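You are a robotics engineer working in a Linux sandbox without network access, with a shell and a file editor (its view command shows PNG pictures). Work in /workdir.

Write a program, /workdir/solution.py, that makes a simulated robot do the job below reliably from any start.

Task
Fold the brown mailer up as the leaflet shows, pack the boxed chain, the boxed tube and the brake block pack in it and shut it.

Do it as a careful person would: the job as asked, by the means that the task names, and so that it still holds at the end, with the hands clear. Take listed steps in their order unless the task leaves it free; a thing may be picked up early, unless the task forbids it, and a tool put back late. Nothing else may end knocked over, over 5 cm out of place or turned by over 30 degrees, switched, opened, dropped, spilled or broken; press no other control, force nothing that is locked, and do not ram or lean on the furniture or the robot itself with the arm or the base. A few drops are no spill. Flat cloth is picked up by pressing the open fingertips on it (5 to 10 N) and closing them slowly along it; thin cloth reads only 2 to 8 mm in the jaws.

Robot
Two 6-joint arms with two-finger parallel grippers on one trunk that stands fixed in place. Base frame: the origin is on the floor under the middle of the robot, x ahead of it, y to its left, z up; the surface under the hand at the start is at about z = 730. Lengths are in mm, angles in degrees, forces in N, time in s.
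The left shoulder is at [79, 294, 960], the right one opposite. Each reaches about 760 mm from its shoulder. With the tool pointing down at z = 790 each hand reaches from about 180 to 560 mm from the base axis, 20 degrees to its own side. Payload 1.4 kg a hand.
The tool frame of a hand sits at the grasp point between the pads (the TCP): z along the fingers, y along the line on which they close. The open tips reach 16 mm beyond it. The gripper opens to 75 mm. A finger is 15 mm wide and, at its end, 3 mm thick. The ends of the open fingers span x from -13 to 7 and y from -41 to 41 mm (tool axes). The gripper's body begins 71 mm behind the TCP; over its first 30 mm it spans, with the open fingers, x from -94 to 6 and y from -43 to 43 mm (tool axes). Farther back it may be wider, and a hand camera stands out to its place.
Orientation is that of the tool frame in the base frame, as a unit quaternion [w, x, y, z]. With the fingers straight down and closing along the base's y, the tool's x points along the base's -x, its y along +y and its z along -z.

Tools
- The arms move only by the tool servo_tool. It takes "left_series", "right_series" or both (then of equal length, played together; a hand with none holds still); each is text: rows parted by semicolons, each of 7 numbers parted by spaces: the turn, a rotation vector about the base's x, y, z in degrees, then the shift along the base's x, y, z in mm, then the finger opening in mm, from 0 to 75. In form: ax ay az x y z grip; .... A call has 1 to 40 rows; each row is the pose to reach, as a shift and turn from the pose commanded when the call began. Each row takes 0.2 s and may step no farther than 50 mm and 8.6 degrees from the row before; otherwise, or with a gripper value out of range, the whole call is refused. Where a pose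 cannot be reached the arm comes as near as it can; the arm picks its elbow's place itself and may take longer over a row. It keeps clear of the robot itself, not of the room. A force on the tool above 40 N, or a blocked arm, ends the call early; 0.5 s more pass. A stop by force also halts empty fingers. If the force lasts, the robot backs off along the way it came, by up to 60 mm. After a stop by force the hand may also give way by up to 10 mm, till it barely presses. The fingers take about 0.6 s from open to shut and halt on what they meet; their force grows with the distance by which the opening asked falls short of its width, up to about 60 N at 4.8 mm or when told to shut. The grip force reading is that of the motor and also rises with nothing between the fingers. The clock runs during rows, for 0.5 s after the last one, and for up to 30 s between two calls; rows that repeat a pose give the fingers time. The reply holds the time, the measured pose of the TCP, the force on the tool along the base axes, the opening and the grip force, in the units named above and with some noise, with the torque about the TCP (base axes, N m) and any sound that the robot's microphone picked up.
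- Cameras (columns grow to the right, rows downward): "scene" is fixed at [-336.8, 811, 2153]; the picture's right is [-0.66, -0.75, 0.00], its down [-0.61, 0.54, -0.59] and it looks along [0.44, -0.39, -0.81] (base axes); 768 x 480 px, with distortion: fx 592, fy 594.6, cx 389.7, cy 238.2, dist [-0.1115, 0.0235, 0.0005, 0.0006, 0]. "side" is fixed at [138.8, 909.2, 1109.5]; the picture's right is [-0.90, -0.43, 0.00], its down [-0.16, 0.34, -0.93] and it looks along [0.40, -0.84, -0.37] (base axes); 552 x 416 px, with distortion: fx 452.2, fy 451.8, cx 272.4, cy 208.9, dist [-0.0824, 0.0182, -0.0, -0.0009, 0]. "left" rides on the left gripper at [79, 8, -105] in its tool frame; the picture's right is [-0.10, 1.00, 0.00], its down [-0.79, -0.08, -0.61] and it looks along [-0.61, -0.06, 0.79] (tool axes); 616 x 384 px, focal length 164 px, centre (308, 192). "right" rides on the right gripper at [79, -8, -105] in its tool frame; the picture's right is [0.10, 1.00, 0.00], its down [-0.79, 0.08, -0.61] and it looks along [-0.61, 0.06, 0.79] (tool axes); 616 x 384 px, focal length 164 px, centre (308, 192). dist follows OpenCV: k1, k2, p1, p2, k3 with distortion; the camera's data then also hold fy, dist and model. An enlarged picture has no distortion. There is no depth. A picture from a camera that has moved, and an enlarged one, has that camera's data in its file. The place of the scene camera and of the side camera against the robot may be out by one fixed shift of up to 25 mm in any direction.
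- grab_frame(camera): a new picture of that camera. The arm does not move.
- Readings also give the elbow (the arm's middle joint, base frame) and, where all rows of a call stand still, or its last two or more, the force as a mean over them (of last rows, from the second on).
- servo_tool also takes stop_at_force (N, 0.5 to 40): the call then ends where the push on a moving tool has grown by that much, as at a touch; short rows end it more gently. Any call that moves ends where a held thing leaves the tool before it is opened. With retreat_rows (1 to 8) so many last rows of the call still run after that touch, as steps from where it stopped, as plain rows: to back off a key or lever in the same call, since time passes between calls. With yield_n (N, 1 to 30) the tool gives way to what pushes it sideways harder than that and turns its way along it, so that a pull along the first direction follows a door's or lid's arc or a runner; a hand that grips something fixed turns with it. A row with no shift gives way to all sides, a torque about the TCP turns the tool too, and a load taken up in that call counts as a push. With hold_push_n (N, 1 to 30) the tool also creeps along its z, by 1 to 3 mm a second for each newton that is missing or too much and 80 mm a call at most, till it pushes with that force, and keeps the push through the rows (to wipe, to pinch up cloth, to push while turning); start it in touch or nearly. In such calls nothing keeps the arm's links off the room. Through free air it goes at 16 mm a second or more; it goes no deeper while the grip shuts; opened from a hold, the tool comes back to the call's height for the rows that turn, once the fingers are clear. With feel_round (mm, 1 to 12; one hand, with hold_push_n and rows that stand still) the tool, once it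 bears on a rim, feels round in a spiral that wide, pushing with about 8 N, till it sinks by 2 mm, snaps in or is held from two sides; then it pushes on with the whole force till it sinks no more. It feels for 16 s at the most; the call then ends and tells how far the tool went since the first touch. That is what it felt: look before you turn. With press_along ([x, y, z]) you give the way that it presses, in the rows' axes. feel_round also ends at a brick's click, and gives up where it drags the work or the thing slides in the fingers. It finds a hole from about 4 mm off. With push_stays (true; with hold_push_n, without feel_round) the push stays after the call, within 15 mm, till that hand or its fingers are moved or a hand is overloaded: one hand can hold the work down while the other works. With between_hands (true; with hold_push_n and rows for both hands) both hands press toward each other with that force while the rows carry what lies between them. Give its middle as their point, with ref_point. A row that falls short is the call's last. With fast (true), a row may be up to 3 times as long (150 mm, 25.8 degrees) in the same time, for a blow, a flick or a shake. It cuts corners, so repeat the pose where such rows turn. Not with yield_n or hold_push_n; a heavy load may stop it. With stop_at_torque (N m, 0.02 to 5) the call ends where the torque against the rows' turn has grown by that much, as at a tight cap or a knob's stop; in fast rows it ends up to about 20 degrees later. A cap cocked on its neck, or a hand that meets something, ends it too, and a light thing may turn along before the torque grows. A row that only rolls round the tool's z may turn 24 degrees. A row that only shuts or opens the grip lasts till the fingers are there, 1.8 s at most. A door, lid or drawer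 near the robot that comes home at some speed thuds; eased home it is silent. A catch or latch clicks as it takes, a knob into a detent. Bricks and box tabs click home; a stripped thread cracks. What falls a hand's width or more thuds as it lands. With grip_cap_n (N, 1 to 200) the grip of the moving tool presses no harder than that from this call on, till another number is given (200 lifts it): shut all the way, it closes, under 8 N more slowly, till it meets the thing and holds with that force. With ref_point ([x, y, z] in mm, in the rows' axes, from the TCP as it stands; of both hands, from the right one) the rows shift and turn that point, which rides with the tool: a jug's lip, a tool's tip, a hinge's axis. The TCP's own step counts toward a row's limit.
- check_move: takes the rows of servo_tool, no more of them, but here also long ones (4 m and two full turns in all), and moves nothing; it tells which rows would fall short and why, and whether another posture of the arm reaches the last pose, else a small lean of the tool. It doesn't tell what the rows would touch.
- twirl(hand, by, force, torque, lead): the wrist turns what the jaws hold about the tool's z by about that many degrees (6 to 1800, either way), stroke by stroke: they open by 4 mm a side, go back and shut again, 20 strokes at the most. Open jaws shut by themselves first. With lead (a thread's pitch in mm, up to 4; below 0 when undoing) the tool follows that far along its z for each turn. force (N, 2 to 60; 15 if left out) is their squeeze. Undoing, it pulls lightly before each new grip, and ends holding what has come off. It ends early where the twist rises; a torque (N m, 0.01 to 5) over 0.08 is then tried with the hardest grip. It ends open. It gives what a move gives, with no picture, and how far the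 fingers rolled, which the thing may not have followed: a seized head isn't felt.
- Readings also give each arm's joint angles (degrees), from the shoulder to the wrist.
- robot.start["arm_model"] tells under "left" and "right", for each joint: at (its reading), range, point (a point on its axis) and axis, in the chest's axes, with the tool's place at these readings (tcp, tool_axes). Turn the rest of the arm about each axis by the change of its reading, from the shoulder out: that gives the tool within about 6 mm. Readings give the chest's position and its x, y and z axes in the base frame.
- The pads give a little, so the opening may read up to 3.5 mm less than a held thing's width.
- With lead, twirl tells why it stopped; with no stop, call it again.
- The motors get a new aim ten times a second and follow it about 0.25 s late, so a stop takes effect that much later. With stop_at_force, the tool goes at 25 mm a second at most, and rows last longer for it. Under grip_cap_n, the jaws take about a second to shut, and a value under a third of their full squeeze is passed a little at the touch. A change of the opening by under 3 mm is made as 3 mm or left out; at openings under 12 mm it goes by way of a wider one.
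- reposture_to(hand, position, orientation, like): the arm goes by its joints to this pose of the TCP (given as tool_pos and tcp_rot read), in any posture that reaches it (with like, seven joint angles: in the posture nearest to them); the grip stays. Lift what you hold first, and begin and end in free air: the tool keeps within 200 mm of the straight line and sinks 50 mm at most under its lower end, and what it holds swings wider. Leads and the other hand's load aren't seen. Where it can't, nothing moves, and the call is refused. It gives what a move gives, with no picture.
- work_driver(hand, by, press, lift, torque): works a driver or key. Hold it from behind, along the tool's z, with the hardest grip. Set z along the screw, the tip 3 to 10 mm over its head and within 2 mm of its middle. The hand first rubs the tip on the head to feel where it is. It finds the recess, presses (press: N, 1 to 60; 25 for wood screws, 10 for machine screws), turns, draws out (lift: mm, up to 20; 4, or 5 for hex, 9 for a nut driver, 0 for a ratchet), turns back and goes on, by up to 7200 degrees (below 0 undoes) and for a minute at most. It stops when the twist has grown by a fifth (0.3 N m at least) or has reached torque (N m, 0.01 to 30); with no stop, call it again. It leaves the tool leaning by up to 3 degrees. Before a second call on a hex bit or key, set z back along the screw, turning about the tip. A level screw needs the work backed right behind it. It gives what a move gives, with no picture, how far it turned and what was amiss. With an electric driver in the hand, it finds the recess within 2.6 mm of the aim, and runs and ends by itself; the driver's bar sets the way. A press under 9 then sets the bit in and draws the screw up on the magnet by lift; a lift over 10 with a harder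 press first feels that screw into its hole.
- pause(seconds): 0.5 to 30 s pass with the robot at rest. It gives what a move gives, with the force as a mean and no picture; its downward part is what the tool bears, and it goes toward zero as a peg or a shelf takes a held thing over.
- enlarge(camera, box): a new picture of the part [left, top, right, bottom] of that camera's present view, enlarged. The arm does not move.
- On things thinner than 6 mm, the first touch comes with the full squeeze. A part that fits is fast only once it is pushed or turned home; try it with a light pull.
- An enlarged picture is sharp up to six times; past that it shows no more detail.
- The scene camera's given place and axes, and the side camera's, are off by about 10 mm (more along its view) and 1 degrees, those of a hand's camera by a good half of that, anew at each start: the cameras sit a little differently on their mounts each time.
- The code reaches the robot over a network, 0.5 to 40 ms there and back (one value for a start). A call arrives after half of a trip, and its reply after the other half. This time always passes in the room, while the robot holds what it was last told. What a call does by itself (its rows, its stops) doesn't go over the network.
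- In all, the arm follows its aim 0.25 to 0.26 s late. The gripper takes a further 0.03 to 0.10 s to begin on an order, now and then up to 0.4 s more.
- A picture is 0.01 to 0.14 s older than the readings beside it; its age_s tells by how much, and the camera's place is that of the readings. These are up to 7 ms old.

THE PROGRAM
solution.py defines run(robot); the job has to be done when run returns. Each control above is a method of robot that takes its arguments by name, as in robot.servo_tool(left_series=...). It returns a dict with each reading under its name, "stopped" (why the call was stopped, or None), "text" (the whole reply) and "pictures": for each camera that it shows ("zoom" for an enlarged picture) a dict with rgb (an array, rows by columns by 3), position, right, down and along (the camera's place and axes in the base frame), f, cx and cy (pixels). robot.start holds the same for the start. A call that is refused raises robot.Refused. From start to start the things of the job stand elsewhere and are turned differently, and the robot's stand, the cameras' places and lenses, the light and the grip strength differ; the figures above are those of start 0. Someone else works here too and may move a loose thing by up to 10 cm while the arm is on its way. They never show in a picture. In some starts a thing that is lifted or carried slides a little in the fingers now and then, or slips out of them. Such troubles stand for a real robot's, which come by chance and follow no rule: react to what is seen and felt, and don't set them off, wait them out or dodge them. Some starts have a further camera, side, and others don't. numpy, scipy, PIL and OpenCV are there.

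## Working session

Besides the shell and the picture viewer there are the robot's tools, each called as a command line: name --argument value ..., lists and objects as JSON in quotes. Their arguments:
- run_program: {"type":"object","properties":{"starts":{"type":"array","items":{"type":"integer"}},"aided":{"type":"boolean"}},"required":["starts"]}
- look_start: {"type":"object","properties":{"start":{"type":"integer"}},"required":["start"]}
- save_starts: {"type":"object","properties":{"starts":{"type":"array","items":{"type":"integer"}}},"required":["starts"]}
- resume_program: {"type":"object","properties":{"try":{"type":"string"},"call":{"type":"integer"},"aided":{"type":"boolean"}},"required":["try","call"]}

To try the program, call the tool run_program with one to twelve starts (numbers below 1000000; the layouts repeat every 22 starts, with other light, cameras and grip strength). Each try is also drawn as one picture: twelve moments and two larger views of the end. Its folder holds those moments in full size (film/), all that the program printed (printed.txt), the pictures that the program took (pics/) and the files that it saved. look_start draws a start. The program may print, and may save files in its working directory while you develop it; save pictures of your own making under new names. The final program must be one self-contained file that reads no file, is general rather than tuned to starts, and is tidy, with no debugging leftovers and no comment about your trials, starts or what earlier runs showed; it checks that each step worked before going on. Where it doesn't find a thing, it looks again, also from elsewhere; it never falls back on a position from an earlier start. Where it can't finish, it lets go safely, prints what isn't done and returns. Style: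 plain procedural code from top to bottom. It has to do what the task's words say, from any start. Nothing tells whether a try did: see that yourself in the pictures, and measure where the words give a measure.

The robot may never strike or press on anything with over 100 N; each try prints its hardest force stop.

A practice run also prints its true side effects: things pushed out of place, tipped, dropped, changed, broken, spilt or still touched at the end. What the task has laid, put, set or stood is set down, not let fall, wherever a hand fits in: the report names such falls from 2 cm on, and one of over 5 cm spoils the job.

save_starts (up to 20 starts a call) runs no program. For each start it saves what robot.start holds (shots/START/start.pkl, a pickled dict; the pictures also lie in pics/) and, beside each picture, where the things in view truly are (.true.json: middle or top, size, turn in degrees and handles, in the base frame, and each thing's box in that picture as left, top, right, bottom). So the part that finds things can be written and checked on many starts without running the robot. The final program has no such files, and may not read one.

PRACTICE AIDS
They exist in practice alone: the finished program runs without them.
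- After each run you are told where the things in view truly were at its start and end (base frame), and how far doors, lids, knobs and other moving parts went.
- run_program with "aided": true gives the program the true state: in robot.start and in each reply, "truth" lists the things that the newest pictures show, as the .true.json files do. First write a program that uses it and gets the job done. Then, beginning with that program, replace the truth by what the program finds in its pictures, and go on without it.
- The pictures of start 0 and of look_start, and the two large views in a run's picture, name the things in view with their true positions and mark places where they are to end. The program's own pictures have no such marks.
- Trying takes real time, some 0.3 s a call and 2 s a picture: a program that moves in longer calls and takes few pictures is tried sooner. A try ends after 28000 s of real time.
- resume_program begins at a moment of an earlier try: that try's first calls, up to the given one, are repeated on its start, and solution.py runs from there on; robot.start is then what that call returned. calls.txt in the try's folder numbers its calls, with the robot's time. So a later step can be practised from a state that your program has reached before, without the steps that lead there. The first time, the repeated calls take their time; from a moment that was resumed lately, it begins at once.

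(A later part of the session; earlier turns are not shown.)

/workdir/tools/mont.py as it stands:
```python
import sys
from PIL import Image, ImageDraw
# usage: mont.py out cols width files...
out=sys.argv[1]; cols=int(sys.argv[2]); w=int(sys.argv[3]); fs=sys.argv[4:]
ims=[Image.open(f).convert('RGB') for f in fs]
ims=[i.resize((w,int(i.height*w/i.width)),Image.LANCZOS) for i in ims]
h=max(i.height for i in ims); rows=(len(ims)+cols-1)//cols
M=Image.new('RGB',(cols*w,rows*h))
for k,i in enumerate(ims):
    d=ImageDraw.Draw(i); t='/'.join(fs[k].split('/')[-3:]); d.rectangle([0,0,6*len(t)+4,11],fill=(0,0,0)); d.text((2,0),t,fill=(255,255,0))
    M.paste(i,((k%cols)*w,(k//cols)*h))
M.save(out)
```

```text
truly, parts that move: brown mailer front wall turns from 90 (shut) to 0 (open) degrees: 0 at the start, 0 to 130.3 on the way, 89.4 at the end; brown mailer right inner wall turns from 90 (shut) to 0 (open) degrees: 0 at the start, 0 to 111.3 on the way, 98.7 at the end; brown mailer right wall top turns from 90 (shut) to 0 (open) degrees: 0 at the start, 0 to 98.7 on the way, 80.5 at the end; brown mailer left front ear turns from 90 (shut) to 0 (open) degrees: -0 at the start, -0.2 to 148.8 on the way, 89.5 at the end; brown mailer right front ear turns from 90 (shut) to 0 (open) degrees: -0 at the start, -0.1 to 151.4 on the way, 89.5 at the end; brown mailer right outer wall turns from 90 (shut) to 0 (open) degrees: -0 at the start, -0 to 90.4 on the way, 89.6 at the end; brown mailer left outer wall turns from 90 (shut) to 0 (open) degrees: -0 at the start, -0 to 90.4 on the way, 89.6 at the end; brown mailer right back ear turns from 90 (shut) to 0 (open) degrees: 0 at the start, 0 to 151.6 on the way, 89.5 at the end

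start 180: the program ran to its end; ended at 1130 s after 515 calls; force stops 1, the hardest at 40 N; side effects: none; picture: runs/134_start180/film.png
truly, at the start (base frame, mm): brown mailer middle [406.0, 233.0, 731.0], turned -27.0 degrees; boxed chain middle [523.0, -154.0, 749.0], turned -42.0 degrees; brown mailer inside top [408.0, 237.0, 733.0], turned -27.0 degrees; boxed tube middle [579.0, -95.0, 755.0], turned -45.0 degrees; brake block pack middle [470.0, -210.0, 748.0], turned -43.0 degrees; bicycle spares board middle [524.0, -153.0, 734.0], turned -43.0 degrees; brown mailer left front ear middle [258.0, 210.0, 731.0], turned to -0.0 degrees (shut 90.0, open 0.0); brown mailer front wall middle [365.0, 154.0, 731.0], turned to 0.0 degrees (shut 90.0, open 0.0); brown mailer left outer wall middle [291.0, 292.0, 731.0], turned to -0.0 degrees (shut 90.0, open 0.0); brown mailer left wall top middle [261.0, 308.0, 731.0], turned to -0.0 degrees (shut 90.0, open 0.0); brown mailer left inner wall middle [232.0, 323.0, 731.0], turned to -0.0 degrees (shut 90.0, open 0.0); brown mailer left back ear middle [339.0, 367.0, 731.0], turned to 0.0 degrees (shut 90.0, open 0.0); brown mailer right front ear middle [473.0, 99.0, 731.0], turned to -0.0 degrees (shut 90.0, open 0.0); brown mailer back wall middle [447.0, 313.0, 731.0], turned to -0.0 degrees (shut 90.0, open 0.0); brown mailer right outer wall middle [521.0, 174.0, 731.0], turned to -0.0 degrees (shut 90.0, open 0.0); brown mailer right wall top middle [551.0, 158.0, 731.0], turned to 0.0 degrees (shut 90.0, open 0.0)
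truly, at the end (base frame, mm): brown mailer middle [427.0, 160.0, 731.0], turned -115.0 degrees; boxed chain middle [427.0, 161.0, 743.0], turned -25.0 degrees; brown mailer inside top [431.0, 159.0, 733.0], turned -115.0 degrees; boxed tube middle [403.0, 111.0, 749.0], turned -26.0 degrees; brake block pack middle [459.0, 208.0, 742.0], turned -25.0 degrees; brown mailer left front ear middle [437.0, 261.0, 761.0], turned to 89.5 degrees (shut 90.0, open 0.0); brown mailer left wall top middle [467.0, 247.0, 793.0], turned to 81.2 degrees (shut 90.0, open 0.0); brown mailer left outer wall middle [468.0, 250.0, 762.0], turned to 89.6 degrees (shut 90.0, open 0.0); brown mailer left lid wing middle [464.0, 240.0, 768.0], turned to 89.0 degrees (shut 90.0, open 0.0); brown mailer left inner wall middle [465.0, 243.0, 764.0], turned to 98.0 degrees (shut 90.0, open 0.0); brown mailer front wall middle [373.0, 185.0, 762.0], turned to 89.2 degrees (shut 90.0, open 0.0); brown mailer tuck flap middle [376.0, 184.0, 761.0], turned to 88.5 degrees (shut 90.0, open 0.0); brown mailer lid middle [428.0, 160.0, 790.0], turned to 91.1 degrees (shut 90.0, open 0.0); brown mailer left back ear middle [496.0, 233.0, 760.0], turned to 89.5 degrees (shut 90.0, open 0.0); brown mailer right front ear middle [357.0, 88.0, 761.0], turned to 89.5 degrees (shut 90.0, open 0.0); brown mailer back wall middle [480.0, 136.0, 762.0], turned to 91.2 degrees (shut 90.0, open 0.0)
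truly, parts that move: brown mailer left front ear turns from 90 (shut) to 0 (open) degrees: -0 at the start, -0.5 to 149 on the way, 89.5 at the end; brown mailer front wall turns from 90 (shut) to 0 (open) degrees: 0 at the start, 0 to 131.7 on the way, 89.2 at the end; brown mailer left outer wall turns from 90 (shut) to 0 (open) degrees: -0 at the start, -0 to 90.4 on the way, 89.6 at the end; brown mailer left wall top turns from 90 (shut) to 0 (open) degrees: -0 at the start, -0 to 99 on the way, 81.2 at the end; brown mailer left inner wall turns from 90 (shut) to 0 (open) degrees: -0 at the start, -0 to 108.1 on the way, 98 at the end; brown mailer left back ear turns from 90 (shut) to 0 (open) degrees: 0 at the start, 0 to 154.8 on the way, 89.5 at the end; brown mailer right front ear turns from 90 (shut) to 0 (open) degrees: -0 at the start, -0 to 147.5 on the way, 89.5 at the end; brown mailer back wall turns from 90 (shut) to 0 (open) degrees: -0 at the start, -0.1 to 91.3 on the way, 91.2 at the end

start 181: the program ran to its end; ended at 1126 s after 521 calls; force stops 0; side effects: none; picture: runs/134_start181/film.png
truly, at the start (base frame, mm): brown mailer middle [418.0, 254.0, 731.0], turned -63.0 degrees; boxed chain middle [603.0, -151.0, 749.0], turned -103.0 degrees; brown mailer inside top [422.0, 256.0, 733.0], turned -63.0 degrees; boxed tube middle [682.0, -171.0, 755.0], turned -106.0 degrees; brake block pack middle [529.0, -132.0, 748.0], turned -104.0 degrees; brown mailer front wall middle [338.0, 214.0, 731.0], turned to 0.0 degrees (shut 90.0, open 0.0); brown mailer right front ear middle [394.0, 106.0, 731.0], turned to -0.0 degrees (shut 90.0, open 0.0); brown mailer right outer wall middle [476.0, 139.0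, 731.0], turned to -0.0 degrees (shut 90.0, open 0.0); brown mailer right wall top middle [491.0, 109.0, 731.0], turned to 0.0 degrees (shut 90.0, open 0.0); brown mailer right inner wall middle [506.0, 79.0, 731.0], turned to 0.0 degrees (shut 90.0, open 0.0); brown mailer left front ear middle [285.0, 323.0, 731.0], turned to -0.0 degrees (shut 90.0, open 0.0); brown mailer back wall middle [498.0, 294.0, 731.0], turned to -0.0 degrees (shut 90.0, open 0.0); brown mailer right back ear middle [551.0, 185.0, 731.0], turned to 0.0 degrees (shut 90.0, open 0.0); brown mailer left outer wall middle [360.0, 370.0, 731.0], turned to -0.0 degrees (shut 90.0, open 0.0); brown mailer left wall top middle [345.0, 400.0, 731.0], turned to 0.0 degrees (shut 90.0, open 0.0); brown mailer left back ear middle [443.0, 402.0, 731.0], turned to 0.0 degrees (shut 90.0, open 0.0)
truly, at the end (base frame, mm): brown mailer middle [421.0, 146.0, 731.0], turned -122.0 degrees; boxed chain middle [417.0, 143.0, 743.0], turned 148.0 degrees; brown mailer inside top [425.0, 144.0, 733.0], turned -122.0 degrees; boxed tube middle [446.0, 195.0, 749.0], turned 146.0 degrees; brake block pack middle [391.0, 94.0, 742.0], turned 149.0 degrees; brown mailer left front ear middle [443.0, 244.0, 761.0], turned to 89.5 degrees (shut 90.0, open 0.0); brown mailer left wall top middle [471.0, 227.0, 793.0], turned to 80.3 degrees (shut 90.0, open 0.0); brown mailer front wall middle [371.0, 177.0, 762.0], turned to 89.2 degrees (shut 90.0, open 0.0); brown mailer tuck flap middle [373.0, 175.0, 761.0], turned to 88.4 degrees (shut 90.0, open 0.0); brown mailer left lid wing middle [466.0, 219.0, 768.0], turned to 92.6 degrees (shut 90.0, open 0.0); brown mailer left outer wall middle [473.0, 230.0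, 762.0], turned to 89.6 degrees (shut 90.0, open 0.0); brown mailer left inner wall middle [469.0, 224.0, 764.0], turned to 99.0 degrees (shut 90.0, open 0.0); brown mailer lid middle [421.0, 146.0, 790.0], turned to 91.1 degrees (shut 90.0, open 0.0); brown mailer left back ear middle [498.0, 210.0, 760.0], turned to 89.5 degrees (shut 90.0, open 0.0); brown mailer right front ear middle [343.0, 82.0, 761.0], turned to 89.5 degrees (shut 90.0, open 0.0); brown mailer right wall top middle [371.0, 65.0, 793.0], turned to 80.4 degrees (shut 90.0, open 0.0)
truly, parts that move: brown mailer front wall turns from 90 (shut) to 0 (open) degrees: 0 at the start, 0 to 127.5 on the way, 89.2 at the end; brown mailer right front ear turns from 90 (shut) to 0 (open) degrees: -0 at the start, -0.2 to 150.7 on the way, 89.5 at the end; brown mailer right outer wall turns from 90 (shut) to 0 (open) degrees: -0 at the start, -0 to 90.4 on the way, 89.6 at the end; brown mailer right wall top turns from 90 (shut) to 0 (open) degrees: 0 at the start, 0 to 99.5 on the way, 80.4 at the end; brown mailer right inner wall turns from 90 (shut) to 0 (open) degrees: 0 at the start, 0 to 110.1 on the way, 98.8 at the end; brown mailer left front ear turns from 90 (shut) to 0 (open) degrees: -0 at the start, -0.5 to 148.4 on the way, 89.5 at the end; brown mailer back wall turns from 90 (shut) to 0 (open) degrees: -0 at the start, -0.1 to 91.3 on the way, 91.2 at the end; brown mailer right back ear turns from 90 (shut) to 0 (open) degrees: 0 at the start, 0 to 155.3 on the way, 89.5 at the end
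setback: stopped in row 13 (left hand): the held thing left the tool; the commanded pose is now the measured one

start 182: the program ran to its end; ended at 1110 s after 504 calls; force stops 2, the hardest at 58 N; side effects: none; picture: runs/134_start182/film.png
truly, at the start (base frame, mm): brown mailer middle [364.0, 220.0, 731.0], turned -120.0 degrees; boxed chain middle [337.0, -208.0, 749.0], turned 155.0 degrees; brown mailer inside top [367.0, 218.0, 733.0], turned -120.0 degrees; boxed tube middle [301.0, -282.0, 755.0], turned 152.0 degrees; brake block pack middle [370.0, -140.0, 748.0], turned 154.0 degrees; brown mailer right outer wall middle [299.0, 109.0, 731.0], turned to -0.0 degrees (shut 90.0, open 0.0); brown mailer right wall top middle [282.0, 79.0, 731.0], turned to 0.0 degrees (shut 90.0, open 0.0); brown mailer right back ear middle [379.0, 71.0, 731.0], turned to 0.0 degrees (shut 90.0, open 0.0); brown mailer right inner wall middle [265.0, 51.0, 731.0], turned to 0.0 degrees (shut 90.0, open 0.0); brown mailer right front ear middle [227.0, 160.0, 731.0], turned to -0.0 degrees (shut 90.0, open 0.0); brown mailer back wall middle [441.0, 175.0, 731.0], turned to -0.0 degrees (shut 90.0, open 0.0); bicycle spares board middle [336.0, -210.0, 734.0], turned 154.0 degrees; brown mailer front wall middle [287.0, 265.0, 731.0], turned to 0.0 degrees (shut 90.0, open 0.0); brown mailer right lid wing middle [463.0, 36.0, 731.0], turned to 0.0 degrees (shut 90.0, open 0.0); brown mailer lid middle [517.0, 131.0, 731.0], turned to -0.0 degrees (shut 90.0, open 0.0); brown mailer left outer wall middle [429.0, 332.0, 731.0], turned to -0.0 degrees (shut 90.0, open 0.0)
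truly, at the end (base frame, mm): brown mailer middle [432.0, 150.0, 731.0], turned -123.0 degrees; boxed chain middle [433.0, 155.0, 743.0], turned 148.0 degrees; brown mailer inside top [436.0, 148.0, 733.0], turned -123.0 degrees; boxed tube middle [405.0, 102.0, 749.0], turned 148.0 degrees; brake block pack middle [465.0, 204.0, 742.0], turned 148.0 degrees; brown mailer left front ear middle [456.0, 248.0, 761.0], turned to 89.5 degrees (shut 90.0, open 0.0); bicycle spares board middle [336.0, -210.0, 734.0], turned 154.0 degrees; brown mailer left wall top middle [484.0, 230.0, 793.0], turned to 82.7 degrees (shut 90.0, open 0.0); brown mailer front wall middle [382.0, 182.0, 762.0], turned to 89.4 degrees (shut 90.0, open 0.0); brown mailer tuck flap middle [385.0, 180.0, 761.0], turned to 88.1 degrees (shut 90.0, open 0.0); brown mailer left lid wing middle [480.0, 223.0, 768.0], turned to 89.7 degrees (shut 90.0, open 0.0); brown mailer left outer wall middle [485.0, 233.0, 762.0], turned to 89.6 degrees (shut 90.0, open 0.0); brown mailer left inner wall middle [482.0, 227.0, 763.0], turned to 96.5 degrees (shut 90.0, open 0.0); brown mailer lid middle [433.0, 149.0, 790.0], turned to 91.5 degrees (shut 90.0, open 0.0); brown mailer left back ear middle [511.0, 212.0, 760.0], turned to 89.5 degrees (shut 90.0, open 0.0); brown mailer right front ear middle [353.0, 87.0, 761.0], turned to 89.5 degrees (shut 90.0, open 0.0)
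truly, parts that move: brown mailer right outer wall turns from 90 (shut) to 0 (open) degrees: -0 at the start, -0 to 90.4 on the way, 89.6 at the end; brown mailer right wall top turns from 90 (shut) to 0 (open) degrees: 0 at the start, -0.1 to 99.7 on the way, 80.9 at the end; brown mailer right back ear turns from 90 (shut) to 0 (open) degrees: 0 at the start, 0 to 156.9 on the way, 89.5 at the end; brown mailer right inner wall turns from 90 (shut) to 0 (open) degrees: 0 at the start, 0 to 108.9 on the way, 98.4 at the end; brown mailer right front ear turns from 90 (shut) to 0 (open) degrees: -0 at the start, -0.3 to 152.6 on the way, 89.5 at the end; brown mailer back wall turns from 90 (shut) to 0 (open) degrees: -0 at the start, -0.1 to 91.3 on the way, 90.8 at the end; brown mailer front wall turns from 90 (shut) to 0 (open) degrees: 0 at the start, 0 to 131 on the way, 89.4 at the end; brown mailer right lid wing turns from 90 (shut) to 0 (open) degrees: 0 at the start, 0 to 152 on the way, 89 at the end
setback: stopped in row 4 (left hand): the force on the tool passed its limit at 40 N (the readings are from after the stop); the commanded pose is now the measured one

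start 183: the program ran to its end; ended at 1140 s after 518 calls; force stops 0; side effects: none; picture: runs/134_start183/film.png
truly, at the start (base frame, mm): brown mailer middle [472.0, 129.0, 731.0], turned 177.0 degrees; boxed chain middle [433.0, -281.0, 749.0], turned 98.0 degrees; brown mailer inside top [472.0, 125.0, 733.0], turned 177.0 degrees; boxed tube middle [352.0, -290.0, 755.0], turned 95.0 degrees; brake block pack middle [508.0, -272.0, 748.0], turned 97.0 degrees; brown mailer right back ear middle [346.0, 48.0, 731.0], turned to 0.0 degrees (shut 90.0, open 0.0); brown mailer right outer wall middle [343.0, 136.0, 731.0], turned to -0.0 degrees (shut 90.0, open 0.0); brown mailer right wall top middle [309.0, 138.0, 731.0], turned to 0.0 degrees (shut 90.0, open 0.0); brown mailer right inner wall middle [276.0, 140.0, 731.0], turned to 0.0 degrees (shut 90.0, open 0.0); bicycle spares board middle [431.0, -281.0, 734.0], turned 97.0 degrees; brown mailer right lid wing middle [352.0, -43.0, 731.0], turned to 0.0 degrees (shut 90.0, open 0.0); brown mailer right front ear middle [356.0, 224.0, 731.0], turned to -0.0 degrees (shut 90.0, open 0.0); brown mailer tuck flap middle [457.0, -132.0, 731.0], turned to -0.0 degrees (shut 90.0, open 0.0); brown mailer back wall middle [467.0, 39.0, 731.0], turned to -0.0 degrees (shut 90.0, open 0.0); brown mailer lid middle [462.0, -48.0, 731.0], turned to -0.0 degrees (shut 90.0, open 0.0); brown mailer front wall middle [477.0, 218.0, 731.0], turned to 0.0 degrees (shut 90.0, open 0.0)
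truly, at the end (base frame, mm): brown mailer middle [428.0, 140.0, 731.0], turned -121.0 degrees; boxed chain middle [427.0, 143.0, 743.0], turned -29.0 degrees; brown mailer inside top [431.0, 138.0, 733.0], turned -121.0 degrees; boxed tube middle [398.0, 94.0, 749.0], turned -30.0 degrees; brake block pack middle [459.0, 193.0, 742.0], turned -32.0 degrees; brown mailer left front ear middle [449.0, 239.0, 761.0], turned to 89.5 degrees (shut 90.0, open 0.0); bicycle spares board middle [431.0, -281.0, 734.0], turned 97.0 degrees; brown mailer left wall top middle [477.0, 222.0, 793.0], turned to 81.2 degrees (shut 90.0, open 0.0); brown mailer front wall middle [377.0, 171.0, 762.0], turned to 89.2 degrees (shut 90.0, open 0.0); brown mailer tuck flap middle [380.0, 169.0, 761.0], turned to 88.5 degrees (shut 90.0, open 0.0); brown mailer left lid wing middle [473.0, 215.0, 768.0], turned to 89.0 degrees (shut 90.0, open 0.0); brown mailer left outer wall middle [479.0, 224.0, 762.0], turned to 89.6 degrees (shut 90.0, open 0.0); brown mailer left inner wall middle [475.0, 218.0, 764.0], turned to 98.0 degrees (shut 90.0, open 0.0); brown mailer lid middle [428.0, 140.0, 790.0], turned to 91.1 degrees (shut 90.0, open 0.0); brown mailer left back ear middle [505.0, 205.0, 760.0], turned to 89.5 degrees (shut 90.0, open 0.0); brown mailer right front ear middle [350.0, 76.0, 761.0], turned to 89.5 degrees (shut 90.0, open 0.0)
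truly, parts that move: brown mailer right back ear turns from 90 (shut) to 0 (open) degrees: 0 at the start, 0 to 149.7 on the way, 89.5 at the end; brown mailer right outer wall turns from 90 (shut) to 0 (open) degrees: -0 at the start, -0 to 90 on the way, 89.6 at the end; brown mailer right wall top turns from 90 (shut) to 0 (open) degrees: 0 at the start, 0 to 98.4 on the way, 81.2 at the end; brown mailer right inner wall turns from 90 (shut) to 0 (open) degrees: 0 at the start, 0 to 110.8 on the way, 98.1 at the end; brown mailer right lid wing turns from 90 (shut) to 0 (open) degrees: 0 at the start, 0 to 157.3 on the way, 90.7 at the end; brown mailer right front ear turns from 90 (shut) to 0 (open) degrees: -0 at the start, -0.6 to 149.7 on the way, 89.5 at the end; brown mailer tuck flap turns from 90 (shut) to 0 (open) degrees: -0 at the start, -1.1 to 124.3 on the way, 88.5 at the end; brown mailer back wall turns from 90 (shut) to 0 (open) degrees: -0 at the start, -0.1 to 91.3 on the way, 91.2 at the end

start 184: the program ran to its end; ended at 1127 s after 526 calls; force stops 1, the hardest at 43 N; side effects: none; picture: runs/134_start184/film.png
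truly, at the start (base frame, mm): brown mailer middle [297.0, 132.0, 731.0], turned -70.0 degrees; boxed chain middle [501.0, -251.0, 749.0], turned 74.0 degrees; brown mailer inside top [301.0, 134.0, 733.0], turned -70.0 degrees; boxed tube middle [422.0, -227.0, 755.0], turned 71.0 degrees; brake block pack middle [573.0, -273.0, 748.0], turned 73.0 degrees; brown mailer right front ear middle [257.0, -12.0, 731.0], turned to -0.0 degrees (shut 90.0, open 0.0); brown mailer right outer wall middle [342.0, 11.0, 731.0], turned to -0.0 degrees (shut 90.0, open 0.0); brown mailer front wall middle [213.0, 101.0, 731.0], turned to 0.0 degrees (shut 90.0, open 0.0); brown mailer right wall top middle [354.0, -20.0, 731.0], turned to 0.0 degrees (shut 90.0, open 0.0); brown mailer right inner wall middle [365.0, -51.0, 731.0], turned to 0.0 degrees (shut 90.0, open 0.0); brown mailer right back ear middle [422.0, 50.0, 731.0], turned to 0.0 degrees (shut 90.0, open 0.0); brown mailer back wall middle [381.0, 164.0, 731.0], turned to -0.0 degrees (shut 90.0, open 0.0); bicycle spares board middle [499.0, -250.0, 734.0], turned 73.0 degrees; brown mailer left front ear middle [172.0, 215.0, 731.0], turned to -0.0 degrees (shut 90.0, open 0.0); brown mailer left outer wall middle [252.0, 253.0, 731.0], turned to -0.0 degrees (shut 90.0, open 0.0); brown mailer right lid wing middle [502.0, 92.0, 731.0], turned to 0.0 degrees (shut 90.0, open 0.0)
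truly, at the end (base frame, mm): brown mailer middle [431.0, 143.0, 731.0], turned -124.0 degrees; boxed chain middle [429.0, 145.0, 743.0], turned -34.0 degrees; brown mailer inside top [434.0, 141.0, 733.0], turned -124.0 degrees; boxed tube middle [394.0, 99.0, 749.0], turned -35.0 degrees; brake block pack middle [465.0, 189.0, 742.0], turned -36.0 degrees; brown mailer left front ear middle [457.0, 240.0, 761.0], turned to 89.5 degrees (shut 90.0, open 0.0); brown mailer left wall top middle [484.0, 222.0, 793.0], turned to 81.9 degrees (shut 90.0, open 0.0); brown mailer front wall middle [382.0, 176.0, 762.0], turned to 89.2 degrees (shut 90.0, open 0.0); brown mailer tuck flap middle [384.0, 175.0, 761.0], turned to 88.5 degrees (shut 90.0, open 0.0); brown mailer left lid wing middle [480.0, 215.0, 768.0], turned to 90.4 degrees (shut 90.0, open 0.0); brown mailer left outer wall middle [486.0, 224.0, 762.0], turned to 89.6 degrees (shut 90.0, open 0.0); brown mailer left inner wall middle [482.0, 219.0, 763.0], turned to 97.3 degrees (shut 90.0, open 0.0); brown mailer lid middle [431.0, 143.0, 790.0], turned to 91.1 degrees (shut 90.0, open 0.0); bicycle spares board middle [498.0, -250.0, 734.0], turned 73.0 degrees; brown mailer left back ear middle [511.0, 203.0, 760.0], turned to 89.5 degrees (shut 90.0, open 0.0); brown mailer right front ear middle [350.0, 83.0, 761.0], turned to 89.5 degrees (shut 90.0, open 0.0)
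truly, parts that move: brown mailer right front ear turns from 90 (shut) to 0 (open) degrees: -0 at the start, -0.2 to 148.8 on the way, 89.5 at the end; brown mailer right outer wall turns from 90 (shut) to 0 (open) degrees: -0 at the start, -0 to 90.4 on the way, 89.6 at the end; brown mailer front wall turns from 90 (shut) to 0 (open) degrees: 0 at the start, 0 to 131.5 on the way, 89.2 at the end; brown mailer right wall top turns from 90 (shut) to 0 (open) degrees: 0 at the start, 0 to 98.5 on the way, 80.5 at the end; brown mailer right inner wall turns from 90 (shut) to 0 (open) degrees: 0 at the start, 0 to 108 on the way, 98.7 at the end; brown mailer right back ear turns from 90 (shut) to 0 (open) degrees: 0 at the start, 0 to 152.7 on the way, 89.5 at the end; brown mailer back wall turns from 90 (shut) to 0 (open) degrees: -0 at the start, -0.1 to 91.3 on the way, 91.2 at the end; brown mailer left front ear turns from 90 (shut) to 0 (open) degrees: -0 at the start, -0.1 to 148.6 on the way, 89.5 at the end
setback: the fingers missed the brake block pack

start 185: the program ran to its end; ended at 1411 s after 663 calls; force stops 3, the hardest at 58 N; side effects: none; picture: runs/134_start185/film.png
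truly, at the start (base frame, mm): brown mailer middle [405.0, 189.0, 731.0], turned -97.0 degrees; boxed chain middle [573.0, -139.0, 749.0], turned 71.0 degrees; brown mailer inside top [409.0, 189.0, 733.0], turned -97.0 degrees; boxed tube middle [495.0, -112.0, 755.0], turned 68.0 degrees; brake block pack middle [644.0, -165.0, 748.0], turned 70.0 degrees; brown mailer front wall middle [316.0, 200.0, 731.0], turned to 0.0 degrees (shut 90.0, open 0.0); brown mailer right front ear middle [303.0, 79.0, 731.0], turned to -0.0 degrees (shut 90.0, open 0.0); brown mailer right outer wall middle [390.0, 61.0, 731.0], turned to -0.0 degrees (shut 90.0, open 0.0); brown mailer right wall top middle [386.0, 27.0, 731.0], turned to 0.0 degrees (shut 90.0, open 0.0); brown mailer left front ear middle [332.0, 320.0, 731.0], turned to -0.0 degrees (shut 90.0, open 0.0); brown mailer right inner wall middle [382.0, -6.0, 731.0], turned to 0.0 degrees (shut 90.0, open 0.0); brown mailer left outer wall middle [420.0, 317.0, 731.0], turned to -0.0 degrees (shut 90.0, open 0.0); brown mailer back wall middle [494.0, 178.0, 731.0], turned to -0.0 degrees (shut 90.0, open 0.0); brown mailer right back ear middle [478.0, 58.0, 731.0], turned to 0.0 degrees (shut 90.0, open 0.0); brown mailer left wall top middle [424.0, 351.0, 731.0], turned to 0.0 degrees (shut 90.0, open 0.0); brown mailer left back ear middle [507.0, 299.0, 731.0], turned to 0.0 degrees (shut 90.0, open 0.0)
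truly, at the end (base frame, mm): brown mailer middle [431.0, 145.0, 731.0], turned -124.0 degrees; boxed chain middle [438.0, 145.0, 743.0], turned -34.0 degrees; brown mailer inside top [434.0, 142.0, 733.0], turned -124.0 degrees; boxed tube middle [400.0, 98.0, 749.0], turned -35.0 degrees; brake block pack middle [472.0, 192.0, 742.0], turned -34.0 degrees; brown mailer left front ear middle [457.0, 242.0, 761.0], turned to 89.5 degrees (shut 90.0, open 0.0); brown mailer left wall top middle [484.0, 223.0, 793.0], turned to 81.0 degrees (shut 90.0, open 0.0); brown mailer front wall middle [382.0, 178.0, 762.0], turned to 89.2 degrees (shut 90.0, open 0.0); brown mailer tuck flap middle [384.0, 176.0, 761.0], turned to 88.5 degrees (shut 90.0, open 0.0); brown mailer left lid wing middle [480.0, 216.0, 768.0], turned to 91.9 degrees (shut 90.0, open 0.0); brown mailer left outer wall middle [486.0, 226.0, 762.0], turned to 89.6 degrees (shut 90.0, open 0.0); brown mailer left inner wall middle [482.0, 220.0, 764.0], turned to 98.3 degrees (shut 90.0, open 0.0); brown mailer lid middle [431.0, 144.0, 790.0], turned to 91.1 degrees (shut 90.0, open 0.0); brown mailer left back ear middle [511.0, 205.0, 760.0], turned to 89.5 degrees (shut 90.0, open 0.0); brown mailer right front ear middle [350.0, 84.0, 761.0], turned to 89.5 degrees (shut 90.0, open 0.0); brown mailer right wall top middle [378.0, 66.0, 793.0], turned to 81.7 degrees (shut 90.0, open 0.0)
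truly, parts that move: brown mailer front wall turns from 90 (shut) to 0 (open) degrees: 0 at the start, 0 to 132.8 on the way, 89.2 at the end; brown mailer right front ear turns from 90 (shut) to 0 (open) degrees: -0 at the start, -0.2 to 152.8 on the way, 89.5 at the end; brown mailer right outer wall turns from 90 (shut) to 0 (open) degrees: -0 at the start, -0 to 90.4 on the way, 89.6 at the end; brown mailer right wall top turns from 90 (shut) to 0 (open) degrees: 0 at the start, 0 to 99.3 on the way, 81.7 at the end; brown mailer left front ear turns from 90 (shut) to 0 (open) degrees: -0 at the start, -0.5 to 145.7 on the way, 89.5 at the end; brown mailer right inner wall turns from 90 (shut) to 0 (open) degrees: 0 at the start, 0 to 102.6 on the way, 97.6 at the end; brown mailer left outer wall turns from 90 (shut) to 0 (open) degrees: -0 at the start, -0 to 90.4 on the way, 89.6 at the end; brown mailer back wall turns from 90 (shut) to 0 (open) degrees: -0 at the start, -0.1 to 91.3 on the way, 91.2 at the end
setback: stopped in row 2 (left hand): the force on the tool passed its limit at 43 N (the readings are from after the stop); the commanded pose is now the measured one
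setback: the back wall has sprung back

start 186: the program ran to its end; ended at 1181 s after 538 calls; force stops 0; side effects: none; picture: runs/134_start186/film.png
truly, at the start (base frame, mm): brown mailer middle [368.0, 15.0, 731.0], turned -74.0 degrees; boxed chain middle [553.0, -303.0, 749.0], turned 97.0 degrees; brown mailer inside top [372.0, 16.0, 733.0], turned -74.0 degrees; boxed tube middle [471.0, -312.0, 755.0], turned 94.0 degrees; brake block pack middle [628.0, -295.0, 748.0], turned 96.0 degrees; brown mailer front wall middle [282.0, -9.0, 731.0], turned to 0.0 degrees (shut 90.0, open 0.0); brown mailer left front ear middle [250.0, 108.0, 731.0], turned to -0.0 degrees (shut 90.0, open 0.0); brown mailer left outer wall middle [333.0, 140.0, 731.0], turned to -0.0 degrees (shut 90.0, open 0.0); brown mailer right front ear middle [316.0, -125.0, 731.0], turned to -0.0 degrees (shut 90.0, open 0.0); brown mailer left wall top middle [324.0, 172.0, 731.0], turned to 0.0 degrees (shut 90.0, open 0.0); brown mailer back wall middle [454.0, 40.0, 731.0], turned to -0.0 degrees (shut 90.0, open 0.0); brown mailer left inner wall middle [315.0, 204.0, 731.0], turned to 0.0 degrees (shut 90.0, open 0.0); brown mailer right outer wall middle [403.0, -109.0, 731.0], turned to -0.0 degrees (shut 90.0, open 0.0); brown mailer left back ear middle [420.0, 156.0, 731.0], turned to 0.0 degrees (shut 90.0, open 0.0); brown mailer right wall top middle [412.0, -141.0, 731.0], turned to 0.0 degrees (shut 90.0, open 0.0); brown mailer right back ear middle [485.0, -77.0, 731.0], turned to 0.0 degrees (shut 90.0, open 0.0)
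truly, at the end (base frame, mm): brown mailer middle [424.0, 138.0, 731.0], turned -116.0 degrees; boxed chain middle [426.0, 135.0, 743.0], turned 153.0 degrees; brown mailer inside top [428.0, 136.0, 733.0], turned -116.0 degrees; boxed tube middle [448.0, 186.0, 749.0], turned -26.0 degrees; brake block pack middle [415.0, 87.0, 742.0], turned 154.0 degrees; brown mailer left front ear middle [437.0, 238.0, 761.0], turned to 89.5 degrees (shut 90.0, open 0.0); brown mailer left wall top middle [466.0, 223.0, 793.0], turned to 81.6 degrees (shut 90.0, open 0.0); brown mailer left outer wall middle [468.0, 226.0, 762.0], turned to 89.6 degrees (shut 90.0, open 0.0); brown mailer left lid wing middle [462.0, 215.0, 768.0], turned to 92.9 degrees (shut 90.0, open 0.0); brown mailer left inner wall middle [465.0, 220.0, 763.0], turned to 97.7 degrees (shut 90.0, open 0.0); brown mailer front wall middle [371.0, 164.0, 762.0], turned to 89.2 degrees (shut 90.0, open 0.0); brown mailer tuck flap middle [374.0, 163.0, 761.0], turned to 88.5 degrees (shut 90.0, open 0.0); brown mailer left back ear middle [495.0, 209.0, 760.0], turned to 89.5 degrees (shut 90.0, open 0.0); brown mailer lid middle [424.0, 138.0, 790.0], turned to 91.1 degrees (shut 90.0, open 0.0); bicycle spares board middle [551.0, -303.0, 734.0], turned 96.0 degrees; brown mailer right front ear middle [352.0, 67.0, 761.0], turned to 89.5 degrees (shut 90.0, open 0.0)
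truly, parts that move: brown mailer front wall turns from 90 (shut) to 0 (open) degrees: 0 at the start, 0 to 126.2 on the way, 89.2 at the end; brown mailer left front ear turns from 90 (shut) to 0 (open) degrees: -0 at the start, -0.3 to 149.5 on the way, 89.5 at the end; brown mailer left outer wall turns from 90 (shut) to 0 (open) degrees: -0 at the start, -0 to 90.4 on the way, 89.6 at the end; brown mailer right front ear turns from 90 (shut) to 0 (open) degrees: -0 at the start, -0.4 to 150.7 on the way, 89.5 at the end; brown mailer left wall top turns from 90 (shut) to 0 (open) degrees: 0 at the start, 0 to 99.2 on the way, 81.6 at the end; brown mailer back wall turns from 90 (shut) to 0 (open) degrees: -0 at the start, -0.1 to 91.3 on the way, 91.2 at the end; brown mailer left inner wall turns from 90 (shut) to 0 (open) degrees: 0 at the start, 0 to 106 on the way, 97.7 at the end; brown mailer right outer wall turns from 90 (shut) to 0 (open) degrees: -0 at the start, -0 to 90.4 on the way, 89.6 at the end

start 187: the program ran to its end; ended at 1192 s after 537 calls; force stops 0; side effects: none; picture: runs/134_start187/film.png
truly, at the start (base frame, mm): brown mailer middle [359.0, 89.0, 731.0], turned -120.0 degrees; boxed chain middle [355.0, -330.0, 749.0], turned -179.0 degrees; brown mailer inside top [363.0, 87.0, 733.0], turned -120.0 degrees; boxed tube middle [355.0, -412.0, 755.0], turned 178.0 degrees; brake block pack middle [355.0, -254.0, 748.0], turned -180.0 degrees; bicycle spares board middle [355.0, -332.0, 734.0], turned -180.0 degrees; brown mailer right front ear middle [222.0, 28.0, 731.0], turned to -0.0 degrees (shut 90.0, open 0.0); brown mailer right outer wall middle [295.0, -23.0, 731.0], turned to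 -0.0 degrees (shut 90.0, open 0.0); brown mailer right wall top middle [278.0, -52.0, 731.0], turned to 0.0 degrees (shut 90.0, open 0.0); brown mailer front wall middle [282.0, 134.0, 731.0], turned to 0.0 degrees (shut 90.0, open 0.0); brown mailer right inner wall middle [262.0, -81.0, 731.0], turned to 0.0 degrees (shut 90.0, open 0.0); brown mailer right back ear middle [375.0, -60.0, 731.0], turned to 0.0 degrees (shut 90.0, open 0.0); brown mailer back wall middle [437.0, 45.0, 731.0], turned to -0.0 degrees (shut 90.0, open 0.0); brown mailer right lid wing middle [459.0, -95.0, 731.0], turned to 0.0 degrees (shut 90.0, open 0.0); brown mailer left front ear middle [343.0, 238.0, 731.0], turned to -0.0 degrees (shut 90.0, open 0.0); brown mailer left outer wall middle [424.0, 201.0, 731.0], turned to -0.0 degrees (shut 90.0, open 0.0)
truly, at the end (base frame, mm): brown mailer middle [429.0, 145.0, 731.0], turned -120.0 degrees; boxed chain middle [433.0, 148.0, 743.0], turned 149.0 degrees; brown mailer inside top [433.0, 143.0, 733.0], turned -120.0 degrees; boxed tube middle [399.0, 101.0, 749.0], turned 148.0 degrees; brake block pack middle [463.0, 197.0, 742.0], turned 149.0 degrees; bicycle spares board middle [355.0, -332.0, 734.0], turned -180.0 degrees; brown mailer left front ear middle [448.0, 244.0, 761.0], turned to 89.5 degrees (shut 90.0, open 0.0); brown mailer left wall top middle [477.0, 227.0, 793.0], turned to 81.2 degrees (shut 90.0, open 0.0); brown mailer front wall middle [378.0, 175.0, 762.0], turned to 89.2 degrees (shut 90.0, open 0.0); brown mailer tuck flap middle [380.0, 173.0, 761.0], turned to 88.5 degrees (shut 90.0, open 0.0); brown mailer left lid wing middle [473.0, 219.0, 768.0], turned to 91.7 degrees (shut 90.0, open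 0.0); brown mailer left outer wall middle [479.0, 230.0, 762.0], turned to 89.6 degrees (shut 90.0, open 0.0); brown mailer left inner wall middle [475.0, 224.0, 764.0], turned to 98.0 degrees (shut 90.0, open 0.0); brown mailer lid middle [429.0, 145.0, 790.0], turned to 91.1 degrees (shut 90.0, open 0.0); brown mailer left back ear middle [505.0, 211.0, 760.0], turned to 89.5 degrees (shut 90.0, open 0.0); brown mailer right front ear middle [353.0, 79.0, 761.0], turned to 89.5 degrees (shut 90.0, open 0.0)
truly, parts that move: brown mailer right front ear turns from 90 (shut) to 0 (open) degrees: -0 at the start, -0 to 149.9 on the way, 89.5 at the end; brown mailer right outer wall turns from 90 (shut) to 0 (open) degrees: -0 at the start, -0 to 90.4 on the way, 89.6 at the end; brown mailer right wall top turns from 90 (shut) to 0 (open) degrees: 0 at the start, 0 to 94 on the way, 80.5 at the end; brown mailer front wall turns from 90 (shut) to 0 (open) degrees: 0 at the start, 0 to 128.3 on the way, 89.2 at the end; brown mailer right inner wall turns from 90 (shut) to 0 (open) degrees: 0 at the start, 0 to 103.5 on the way, 98.7 at the end; brown mailer right back ear turns from 90 (shut) to 0 (open) degrees: 0 at the start, 0 to 155.4 on the way, 89.5 at the end; brown mailer back wall turns from 90 (shut) to 0 (open) degrees: -0 at the start, -0.1 to 91.3 on the way, 91.2 at the end; brown mailer right lid wing turns from 90 (shut) to 0 (open) degrees: 0 at the start, 0 to 153.5 on the way, 89.2 at the end
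setback: stopped in row 14 (left hand): the held thing left the tool; the commanded pose is now the measured one

start 188: the program ran to its end; ended at 1319 s after 613 calls; force stops 0; side effects: none; picture: runs/134_start188/film.png
truly, at the start (base frame, mm): brown mailer middle [353.0, 157.0, 731.0], turned -103.0 degrees; boxed chain middle [497.0, -308.0, 749.0], turned -67.0 degrees; brown mailer inside top [357.0, 156.0, 733.0], turned -103.0 degrees; boxed tube middle [574.0, -278.0, 755.0], turned -70.0 degrees; brake block pack middle [427.0, -336.0, 748.0], turned -68.0 degrees; brown mailer right front ear middle [240.0, 59.0, 731.0], turned to -0.0 degrees (shut 90.0, open 0.0); brown mailer right outer wall middle [325.0, 32.0, 731.0], turned to -0.0 degrees (shut 90.0, open 0.0); brown mailer right wall top middle [317.0, -1.0, 731.0], turned to 0.0 degrees (shut 90.0, open 0.0); brown mailer right inner wall middle [310.0, -34.0, 731.0], turned to 0.0 degrees (shut 90.0, open 0.0); brown mailer front wall middle [266.0, 177.0, 731.0], turned to 0.0 degrees (shut 90.0, open 0.0); brown mailer right back ear middle [412.0, 20.0, 731.0], turned to 0.0 degrees (shut 90.0, open 0.0); brown mailer back wall middle [441.0, 137.0, 731.0], turned to -0.0 degrees (shut 90.0, open 0.0); brown mailer right lid wing middle [503.0, 11.0, 731.0], turned to 0.0 degrees (shut 90.0, open 0.0); brown mailer left front ear middle [295.0, 295.0, 731.0], turned to -0.0 degrees (shut 90.0, open 0.0); brown mailer left outer wall middle [382.0, 283.0, 731.0], turned to -0.0 degrees (shut 90.0, open 0.0); brown mailer lid middle [526.0, 118.0, 731.0], turned to -0.0 degrees (shut 90.0, open 0.0)
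truly, at the end (base frame, mm): brown mailer middle [421.0, 162.0, 731.0], turned -113.0 degrees; boxed chain middle [423.0, 165.0, 743.0], turned -22.0 degrees; brown mailer inside top [425.0, 161.0, 733.0], turned -113.0 degrees; boxed tube middle [398.0, 112.0, 749.0], turned -22.0 degrees; brake block pack middle [444.0, 218.0, 742.0], turned -23.0 degrees; brown mailer left front ear middle [427.0, 263.0, 761.0], turned to 89.5 degrees (shut 90.0, open 0.0); brown mailer left wall top middle [458.0, 250.0, 793.0], turned to 82.5 degrees (shut 90.0, open 0.0); bicycle spares board middle [499.0, -308.0, 734.0], turned -68.0 degrees; brown mailer left outer wall middle [459.0, 253.0, 762.0], turned to 89.6 degrees (shut 90.0, open 0.0); brown mailer left lid wing middle [455.0, 242.0, 768.0], turned to 92.2 degrees (shut 90.0, open 0.0); brown mailer left inner wall middle [456.0, 247.0, 763.0], turned to 96.8 degrees (shut 90.0, open 0.0); brown mailer front wall middle [366.0, 185.0, 762.0], turned to 89.2 degrees (shut 90.0, open 0.0); brown mailer tuck flap middle [369.0, 184.0, 761.0], turned to 88.5 degrees (shut 90.0, open 0.0); brown mailer left back ear middle [487.0, 238.0, 760.0], turned to 89.5 degrees (shut 90.0, open 0.0); brown mailer lid middle [421.0, 162.0, 790.0], turned to 91.1 degrees (shut 90.0, open 0.0); brown mailer back wall middle [475.0, 140.0, 762.0], turned to 91.2 degrees (shut 90.0, open 0.0)
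truly, parts that move: brown mailer right front ear turns from 90 (shut) to 0 (open) degrees: -0 at the start, -0.6 to 151.7 on the way, 89.5 at the end; brown mailer right outer wall turns from 90 (shut) to 0 (open) degrees: -0 at the start, -0 to 90.4 on the way, 89.6 at the end; brown mailer right wall top turns from 90 (shut) to 0 (open) degrees: 0 at the start, 0 to 98.3 on the way, 80.6 at the end; brown mailer right inner wall turns from 90 (shut) to 0 (open) degrees: 0 at the start, 0 to 109.6 on the way, 98.6 at the end; brown mailer front wall turns from 90 (shut) to 0 (open) degrees: 0 at the start, 0 to 128.2 on the way, 89.2 at the end; brown mailer right back ear turns from 90 (shut) to 0 (open) degrees: 0 at the start, 0 to 155.4 on the way, 89.5 at the end; brown mailer back wall turns from 90 (shut) to 0 (open) degrees: -0 at the start, -0.1 to 91.3 on the way, 91.2 at the end; brown mailer right lid wing turns from 90 (shut) to 0 (open) degrees: 0 at the start, 0 to 157.3 on the way, 90.6 at the end
```

```bash
cd /workdir && for s in $(seq 177 188); do echo "== $s"; cat runs/134_start$s/printed.txt; done; ls runs/134_start177 runs/134_start177/film; cmp solution.py old/final_134.py && echo same
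```

```text
== 177
== 178
== 179
== 180
== 181
setback: stopped in row 13 (left hand): the held thing left the tool; the commanded pose is now the measured one
== 182
setback: stopped in row 4 (left hand): the force on the tool passed its limit at 40 N (the readings are from after the stop); the commanded pose is now the measured one
== 183
== 184
setback: the fingers missed the brake block pack
== 185
setback: stopped in row 2 (left hand): the force on the tool passed its limit at 43 N (the readings are from after the stop); the commanded pose is now the measured one
setback: the back wall has sprung back
== 186
== 187
setback: stopped in row 14 (left hand): the held thing left the tool; the commanded pose is now the measured one
== 188
runs/134_start177:
calls.txt
film
film.png
pics
printed.txt
solution.py

runs/134_start177/film:
00_0s.png
01_36s.png
02_75s.png
03_115s.png
04_179s.png
05_277s.png
06_345s.png
07_492s.png
08_683s.png
09_841s.png
10_998s.png
11_1116s.png
same
```

View /workdir/runs/134_start185/film.png

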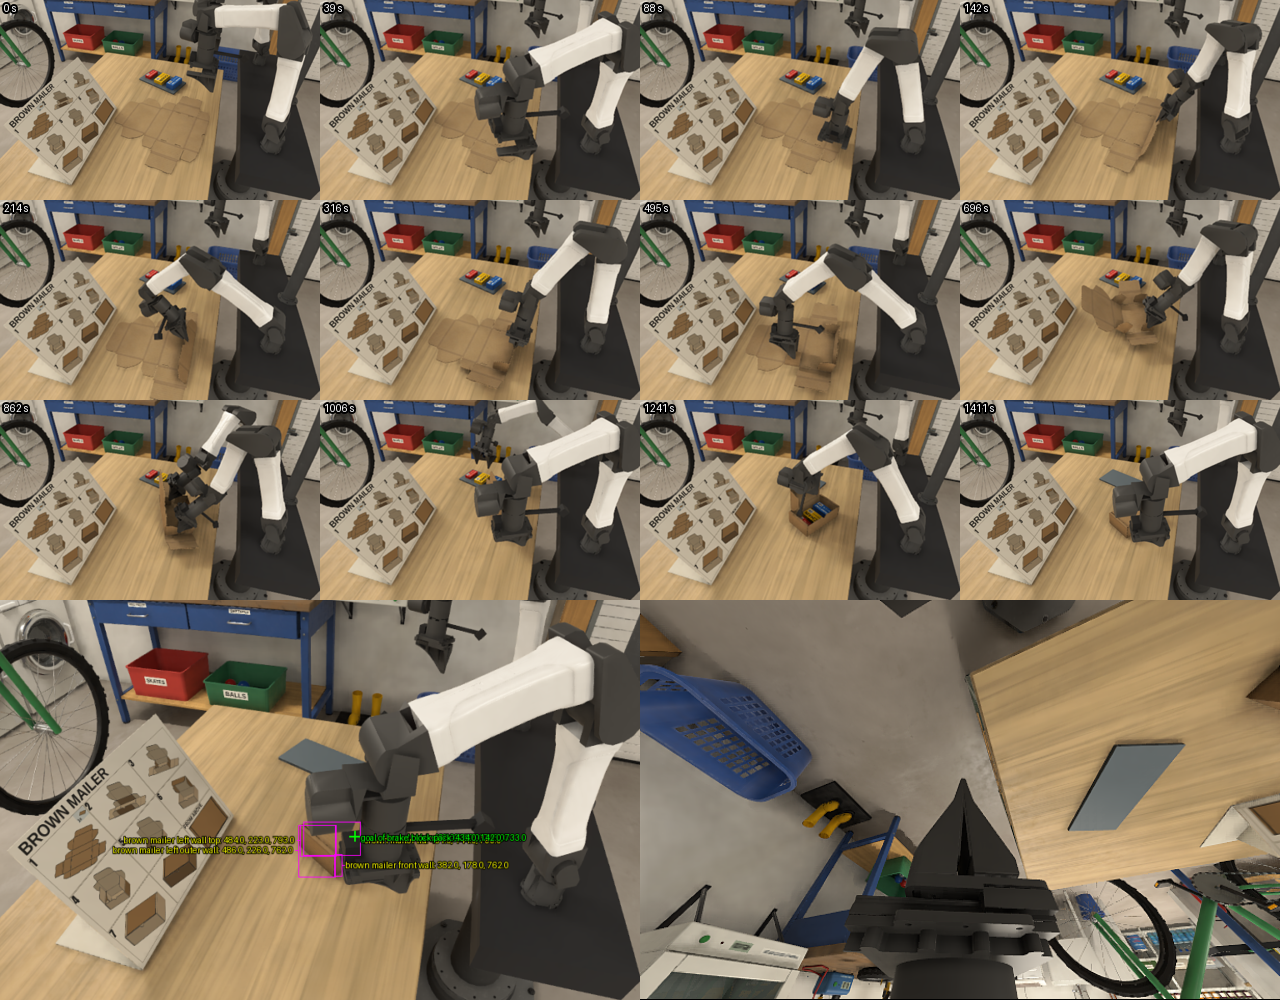

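```bash
cd /workdir && ls runs/134_start177/pics | tail -8; files=""; for s in $(seq 177 188); do f=$(ls runs/134_start$s/pics/*left*.png runs/134_start$s/pics/*left*.jpg 2>/dev/null | sort | tail -1); files="$files $f"; done; echo $files; python3 tools/mont.py /tmp/end134.png 3 520 $files
```

```text
528_zoom.json
528_zoom.png
536_zoom.json
536_zoom.png
544_zoom.json
544_zoom.png
558_zoom.json
558_zoom.png
runs/134_start177/pics/000_left.png runs/134_start178/pics/000_left.png runs/134_start179/pics/000_left.png runs/134_start180/pics/000_left.png runs/134_start181/pics/000_left.png runs/134_start182/pics/000_left.png runs/134_start183/pics/000_left.png runs/134_start184/pics/000_left.png runs/134_start185/pics/000_left.png runs/134_start186/pics/000_left.png runs/134_start187/pics/000_left.png runs/134_start188/pics/000_left.png
```

```bash
cd /workdir && sed -n 1,60p solution.py; echo ...; tail -75 solution.py; grep -n "#" solution.py | grep -i -E "start [0-9]|run [0-9]|trial|earlier|debug|todo" ; python3 -m pyflakes solution.py 2>&1 | head
```

```text
"""Fold the mailer up, pack the three cartons in it and shut it.

The hands' cameras fit a model of the blank to their pictures, which gives its place, its folds and the arms' errors.
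Folded card springs back, so each flap is held folded too far, and looked at, till it rests at the angle it needs.
"""
import contextlib
import re
from itertools import product

import numpy as np
import cv2
from scipy.ndimage import gaussian_filter1d, minimum_filter
from scipy.optimize import least_squares
from scipy.spatial.transform import Rotation

LEFT, RIGHT = HANDS = ("left", "right")
SIGN = {LEFT: -1, RIGHT: 1}
TABLE = 730.0
TIP = np.array([0.0, 0.0, 16.0])
UP = np.array([0.0, 0.0, 1.0])
DOWN = np.diag([-1.0, 1.0, -1.0])
S = {}  # the robot, each arm's readings, and all that has been found in pictures


def vec(*a):
    return np.array(a, float)


def unit(a):
    return np.asarray(a, float) / np.linalg.norm(a)


def turn(axis, degrees):
    return Rotation.from_rotvec(unit(axis) * np.radians(degrees)).as_matrix()


def rotvec(R):
    return np.degrees(Rotation.from_matrix(R).as_rotvec())


def from_rotvec(degrees):
    return Rotation.from_rotvec(np.radians(degrees)).as_matrix()


def frame(p, R=np.eye(3)):
    T = np.eye(4)
    T[:3, :3], T[:3, 3] = R, p
    return T


def inv(T):
    return frame(-T[:3, :3].T @ T[:3, 3], T[:3, :3].T)


def apply(T, points):
    return np.asarray(points, float) @ T[:3, :3].T + T[:3, 3]


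def axes(z, x):
    """Tool axes with the fingers along z and the camera's side toward x."""
...


def tuck_in():
    """Lower the lid with the tuck flap squeezed toward it, so that this goes in behind the front wall."""
    lid, tuck = min(fold("lid"), 53), min(fold("tuck flap"), 80)
    stages = [(lid - 3, tuck - 8, 42, 0, 22, 0), (lid / 2 + 26, 78, 42, -1, 20, 1), (52, 94, 42, -1, 2, 2.5),
              (53, 120, 42, 7, 0, 1.5), (74, 120, 42, 28, 0, 1)]
    T, width = astride_tuck(*stages[0])
    travel(LEFT, frame(20 * UP) @ T, 170, width)
    place(LEFT, [T])
    go_through(astride_tuck, stages, 7, grip_cap_n=15)
    go_through(on_lid, [(74, 58, 28, 55, 2), (78, 56, 12, 58, 3), (82, 52, 3, 75, 3)], 6)
    press_lid(82)


def crease_lid():
    look(LEFT, FROM_FRONT)
    for side in HANDS:
        wing, home = side + " lid wing", SHUTTING_PLACE - [0, 0, 3 * SIGN[side]]
        bring_to(home, 16)
        work_fold(wing, 87, lambda attempt: turn_wing(side, min(160 + 2 * attempt, 164)), home, 4, FROM_FRONT)
        need(fold(wing) > 80, f"the {wing} springs back")
    for least, step in ((34, lambda attempt: turn_tuck()), (57, lambda attempt: squeeze_tuck(115 + 5 * attempt))):
        need(work_fold("tuck flap", least, step, SHUTTING_PLACE, 4, AT_LID + FROM_FRONT), "the tuck flap springs back")


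def cartons_show(picture):
    places = [over_table(picture, patch) for name in CARTONS for patch in patches(picture, name)]
    return any(np.linalg.norm(place - box_frame()[:2, 3]) < 110 for place in places)


def expect_lid_open():
    expect("lid", 54, 8)
    expect("tuck flap", 64, 8)


def shut_lid():
    for _ in range(8):
        pressed = fold("lid") > 20
        went_well(LEFT, press_again if fold("lid") > 69 else tuck_in if pressed else bend_lid)
        picture = insist(lambda: look(LEFT, FROM_FRONT, {"lid": (-3, 95 if pressed else 60)}), expect_lid_open, 2)
        if cartons_show(picture):
            scan_fold(picture, "lid", -3, 66)
        elif fold("lid") > 87:
            return
        if fold("lid") < 69:
            scan_fold(picture, "tuck flap", 50, 85)
    raise RuntimeError("the lid does not stay shut")


# ---------------------------------------------------------------- the job
STEPS = (("find the blank", survey),
         ("crease the front wall and its ears", crease_front),
         ("crease the sides and the back ears", crease_sides),
         ("bring the blank between the hands", to_work_place),
         ("stand the front and back walls up", stand_walls),
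         ("lock the sides", join_walls),
         ("pack the cartons", pack),
         ("fold the lid's flaps", crease_lid),
         ("shut the lid", shut_lid))


def run(robot):
    begin(robot)
    for i, (_, step) in enumerate(STEPS):
        try:
            step()
        except (RuntimeError, ValueError, robot.Refused) as trouble:
            print(f"Stopped: {trouble}. Not done: {'; '.join(what for what, _ in STEPS[i:])}.")
            for hand in HANDS:
                back_off(hand)
            break
    for hand in HANDS:
        with contextlib.suppress(RuntimeError):
            park(hand)
python3.13: No module named pyflakes
```

```bash
cd /workdir && files=""; for s in $(seq 177 188); do f=$(ls runs/134_start$s/pics/*.png | sort | tail -1); files="$files $f"; done; python3 tools/mont.py /tmp/end134.png 3 520 $files; for s in 181 187 184; do echo == $s; grep -n -i -B1 -A1 "left the tool\|thud" runs/134_start$s/calls.txt | cut -c1-220 | head; done; head -5 runs/134_start181/calls.txt | cut -c1-200; grep -il thud runs/134_start*/calls.txt
```

```text
== 181
== 187
== 184
1 1.6 s servo_tool
2 3.3 s servo_tool
3 3.3 s enlarge
4 5.7 s servo_tool
5 5.7 s enlarge
```

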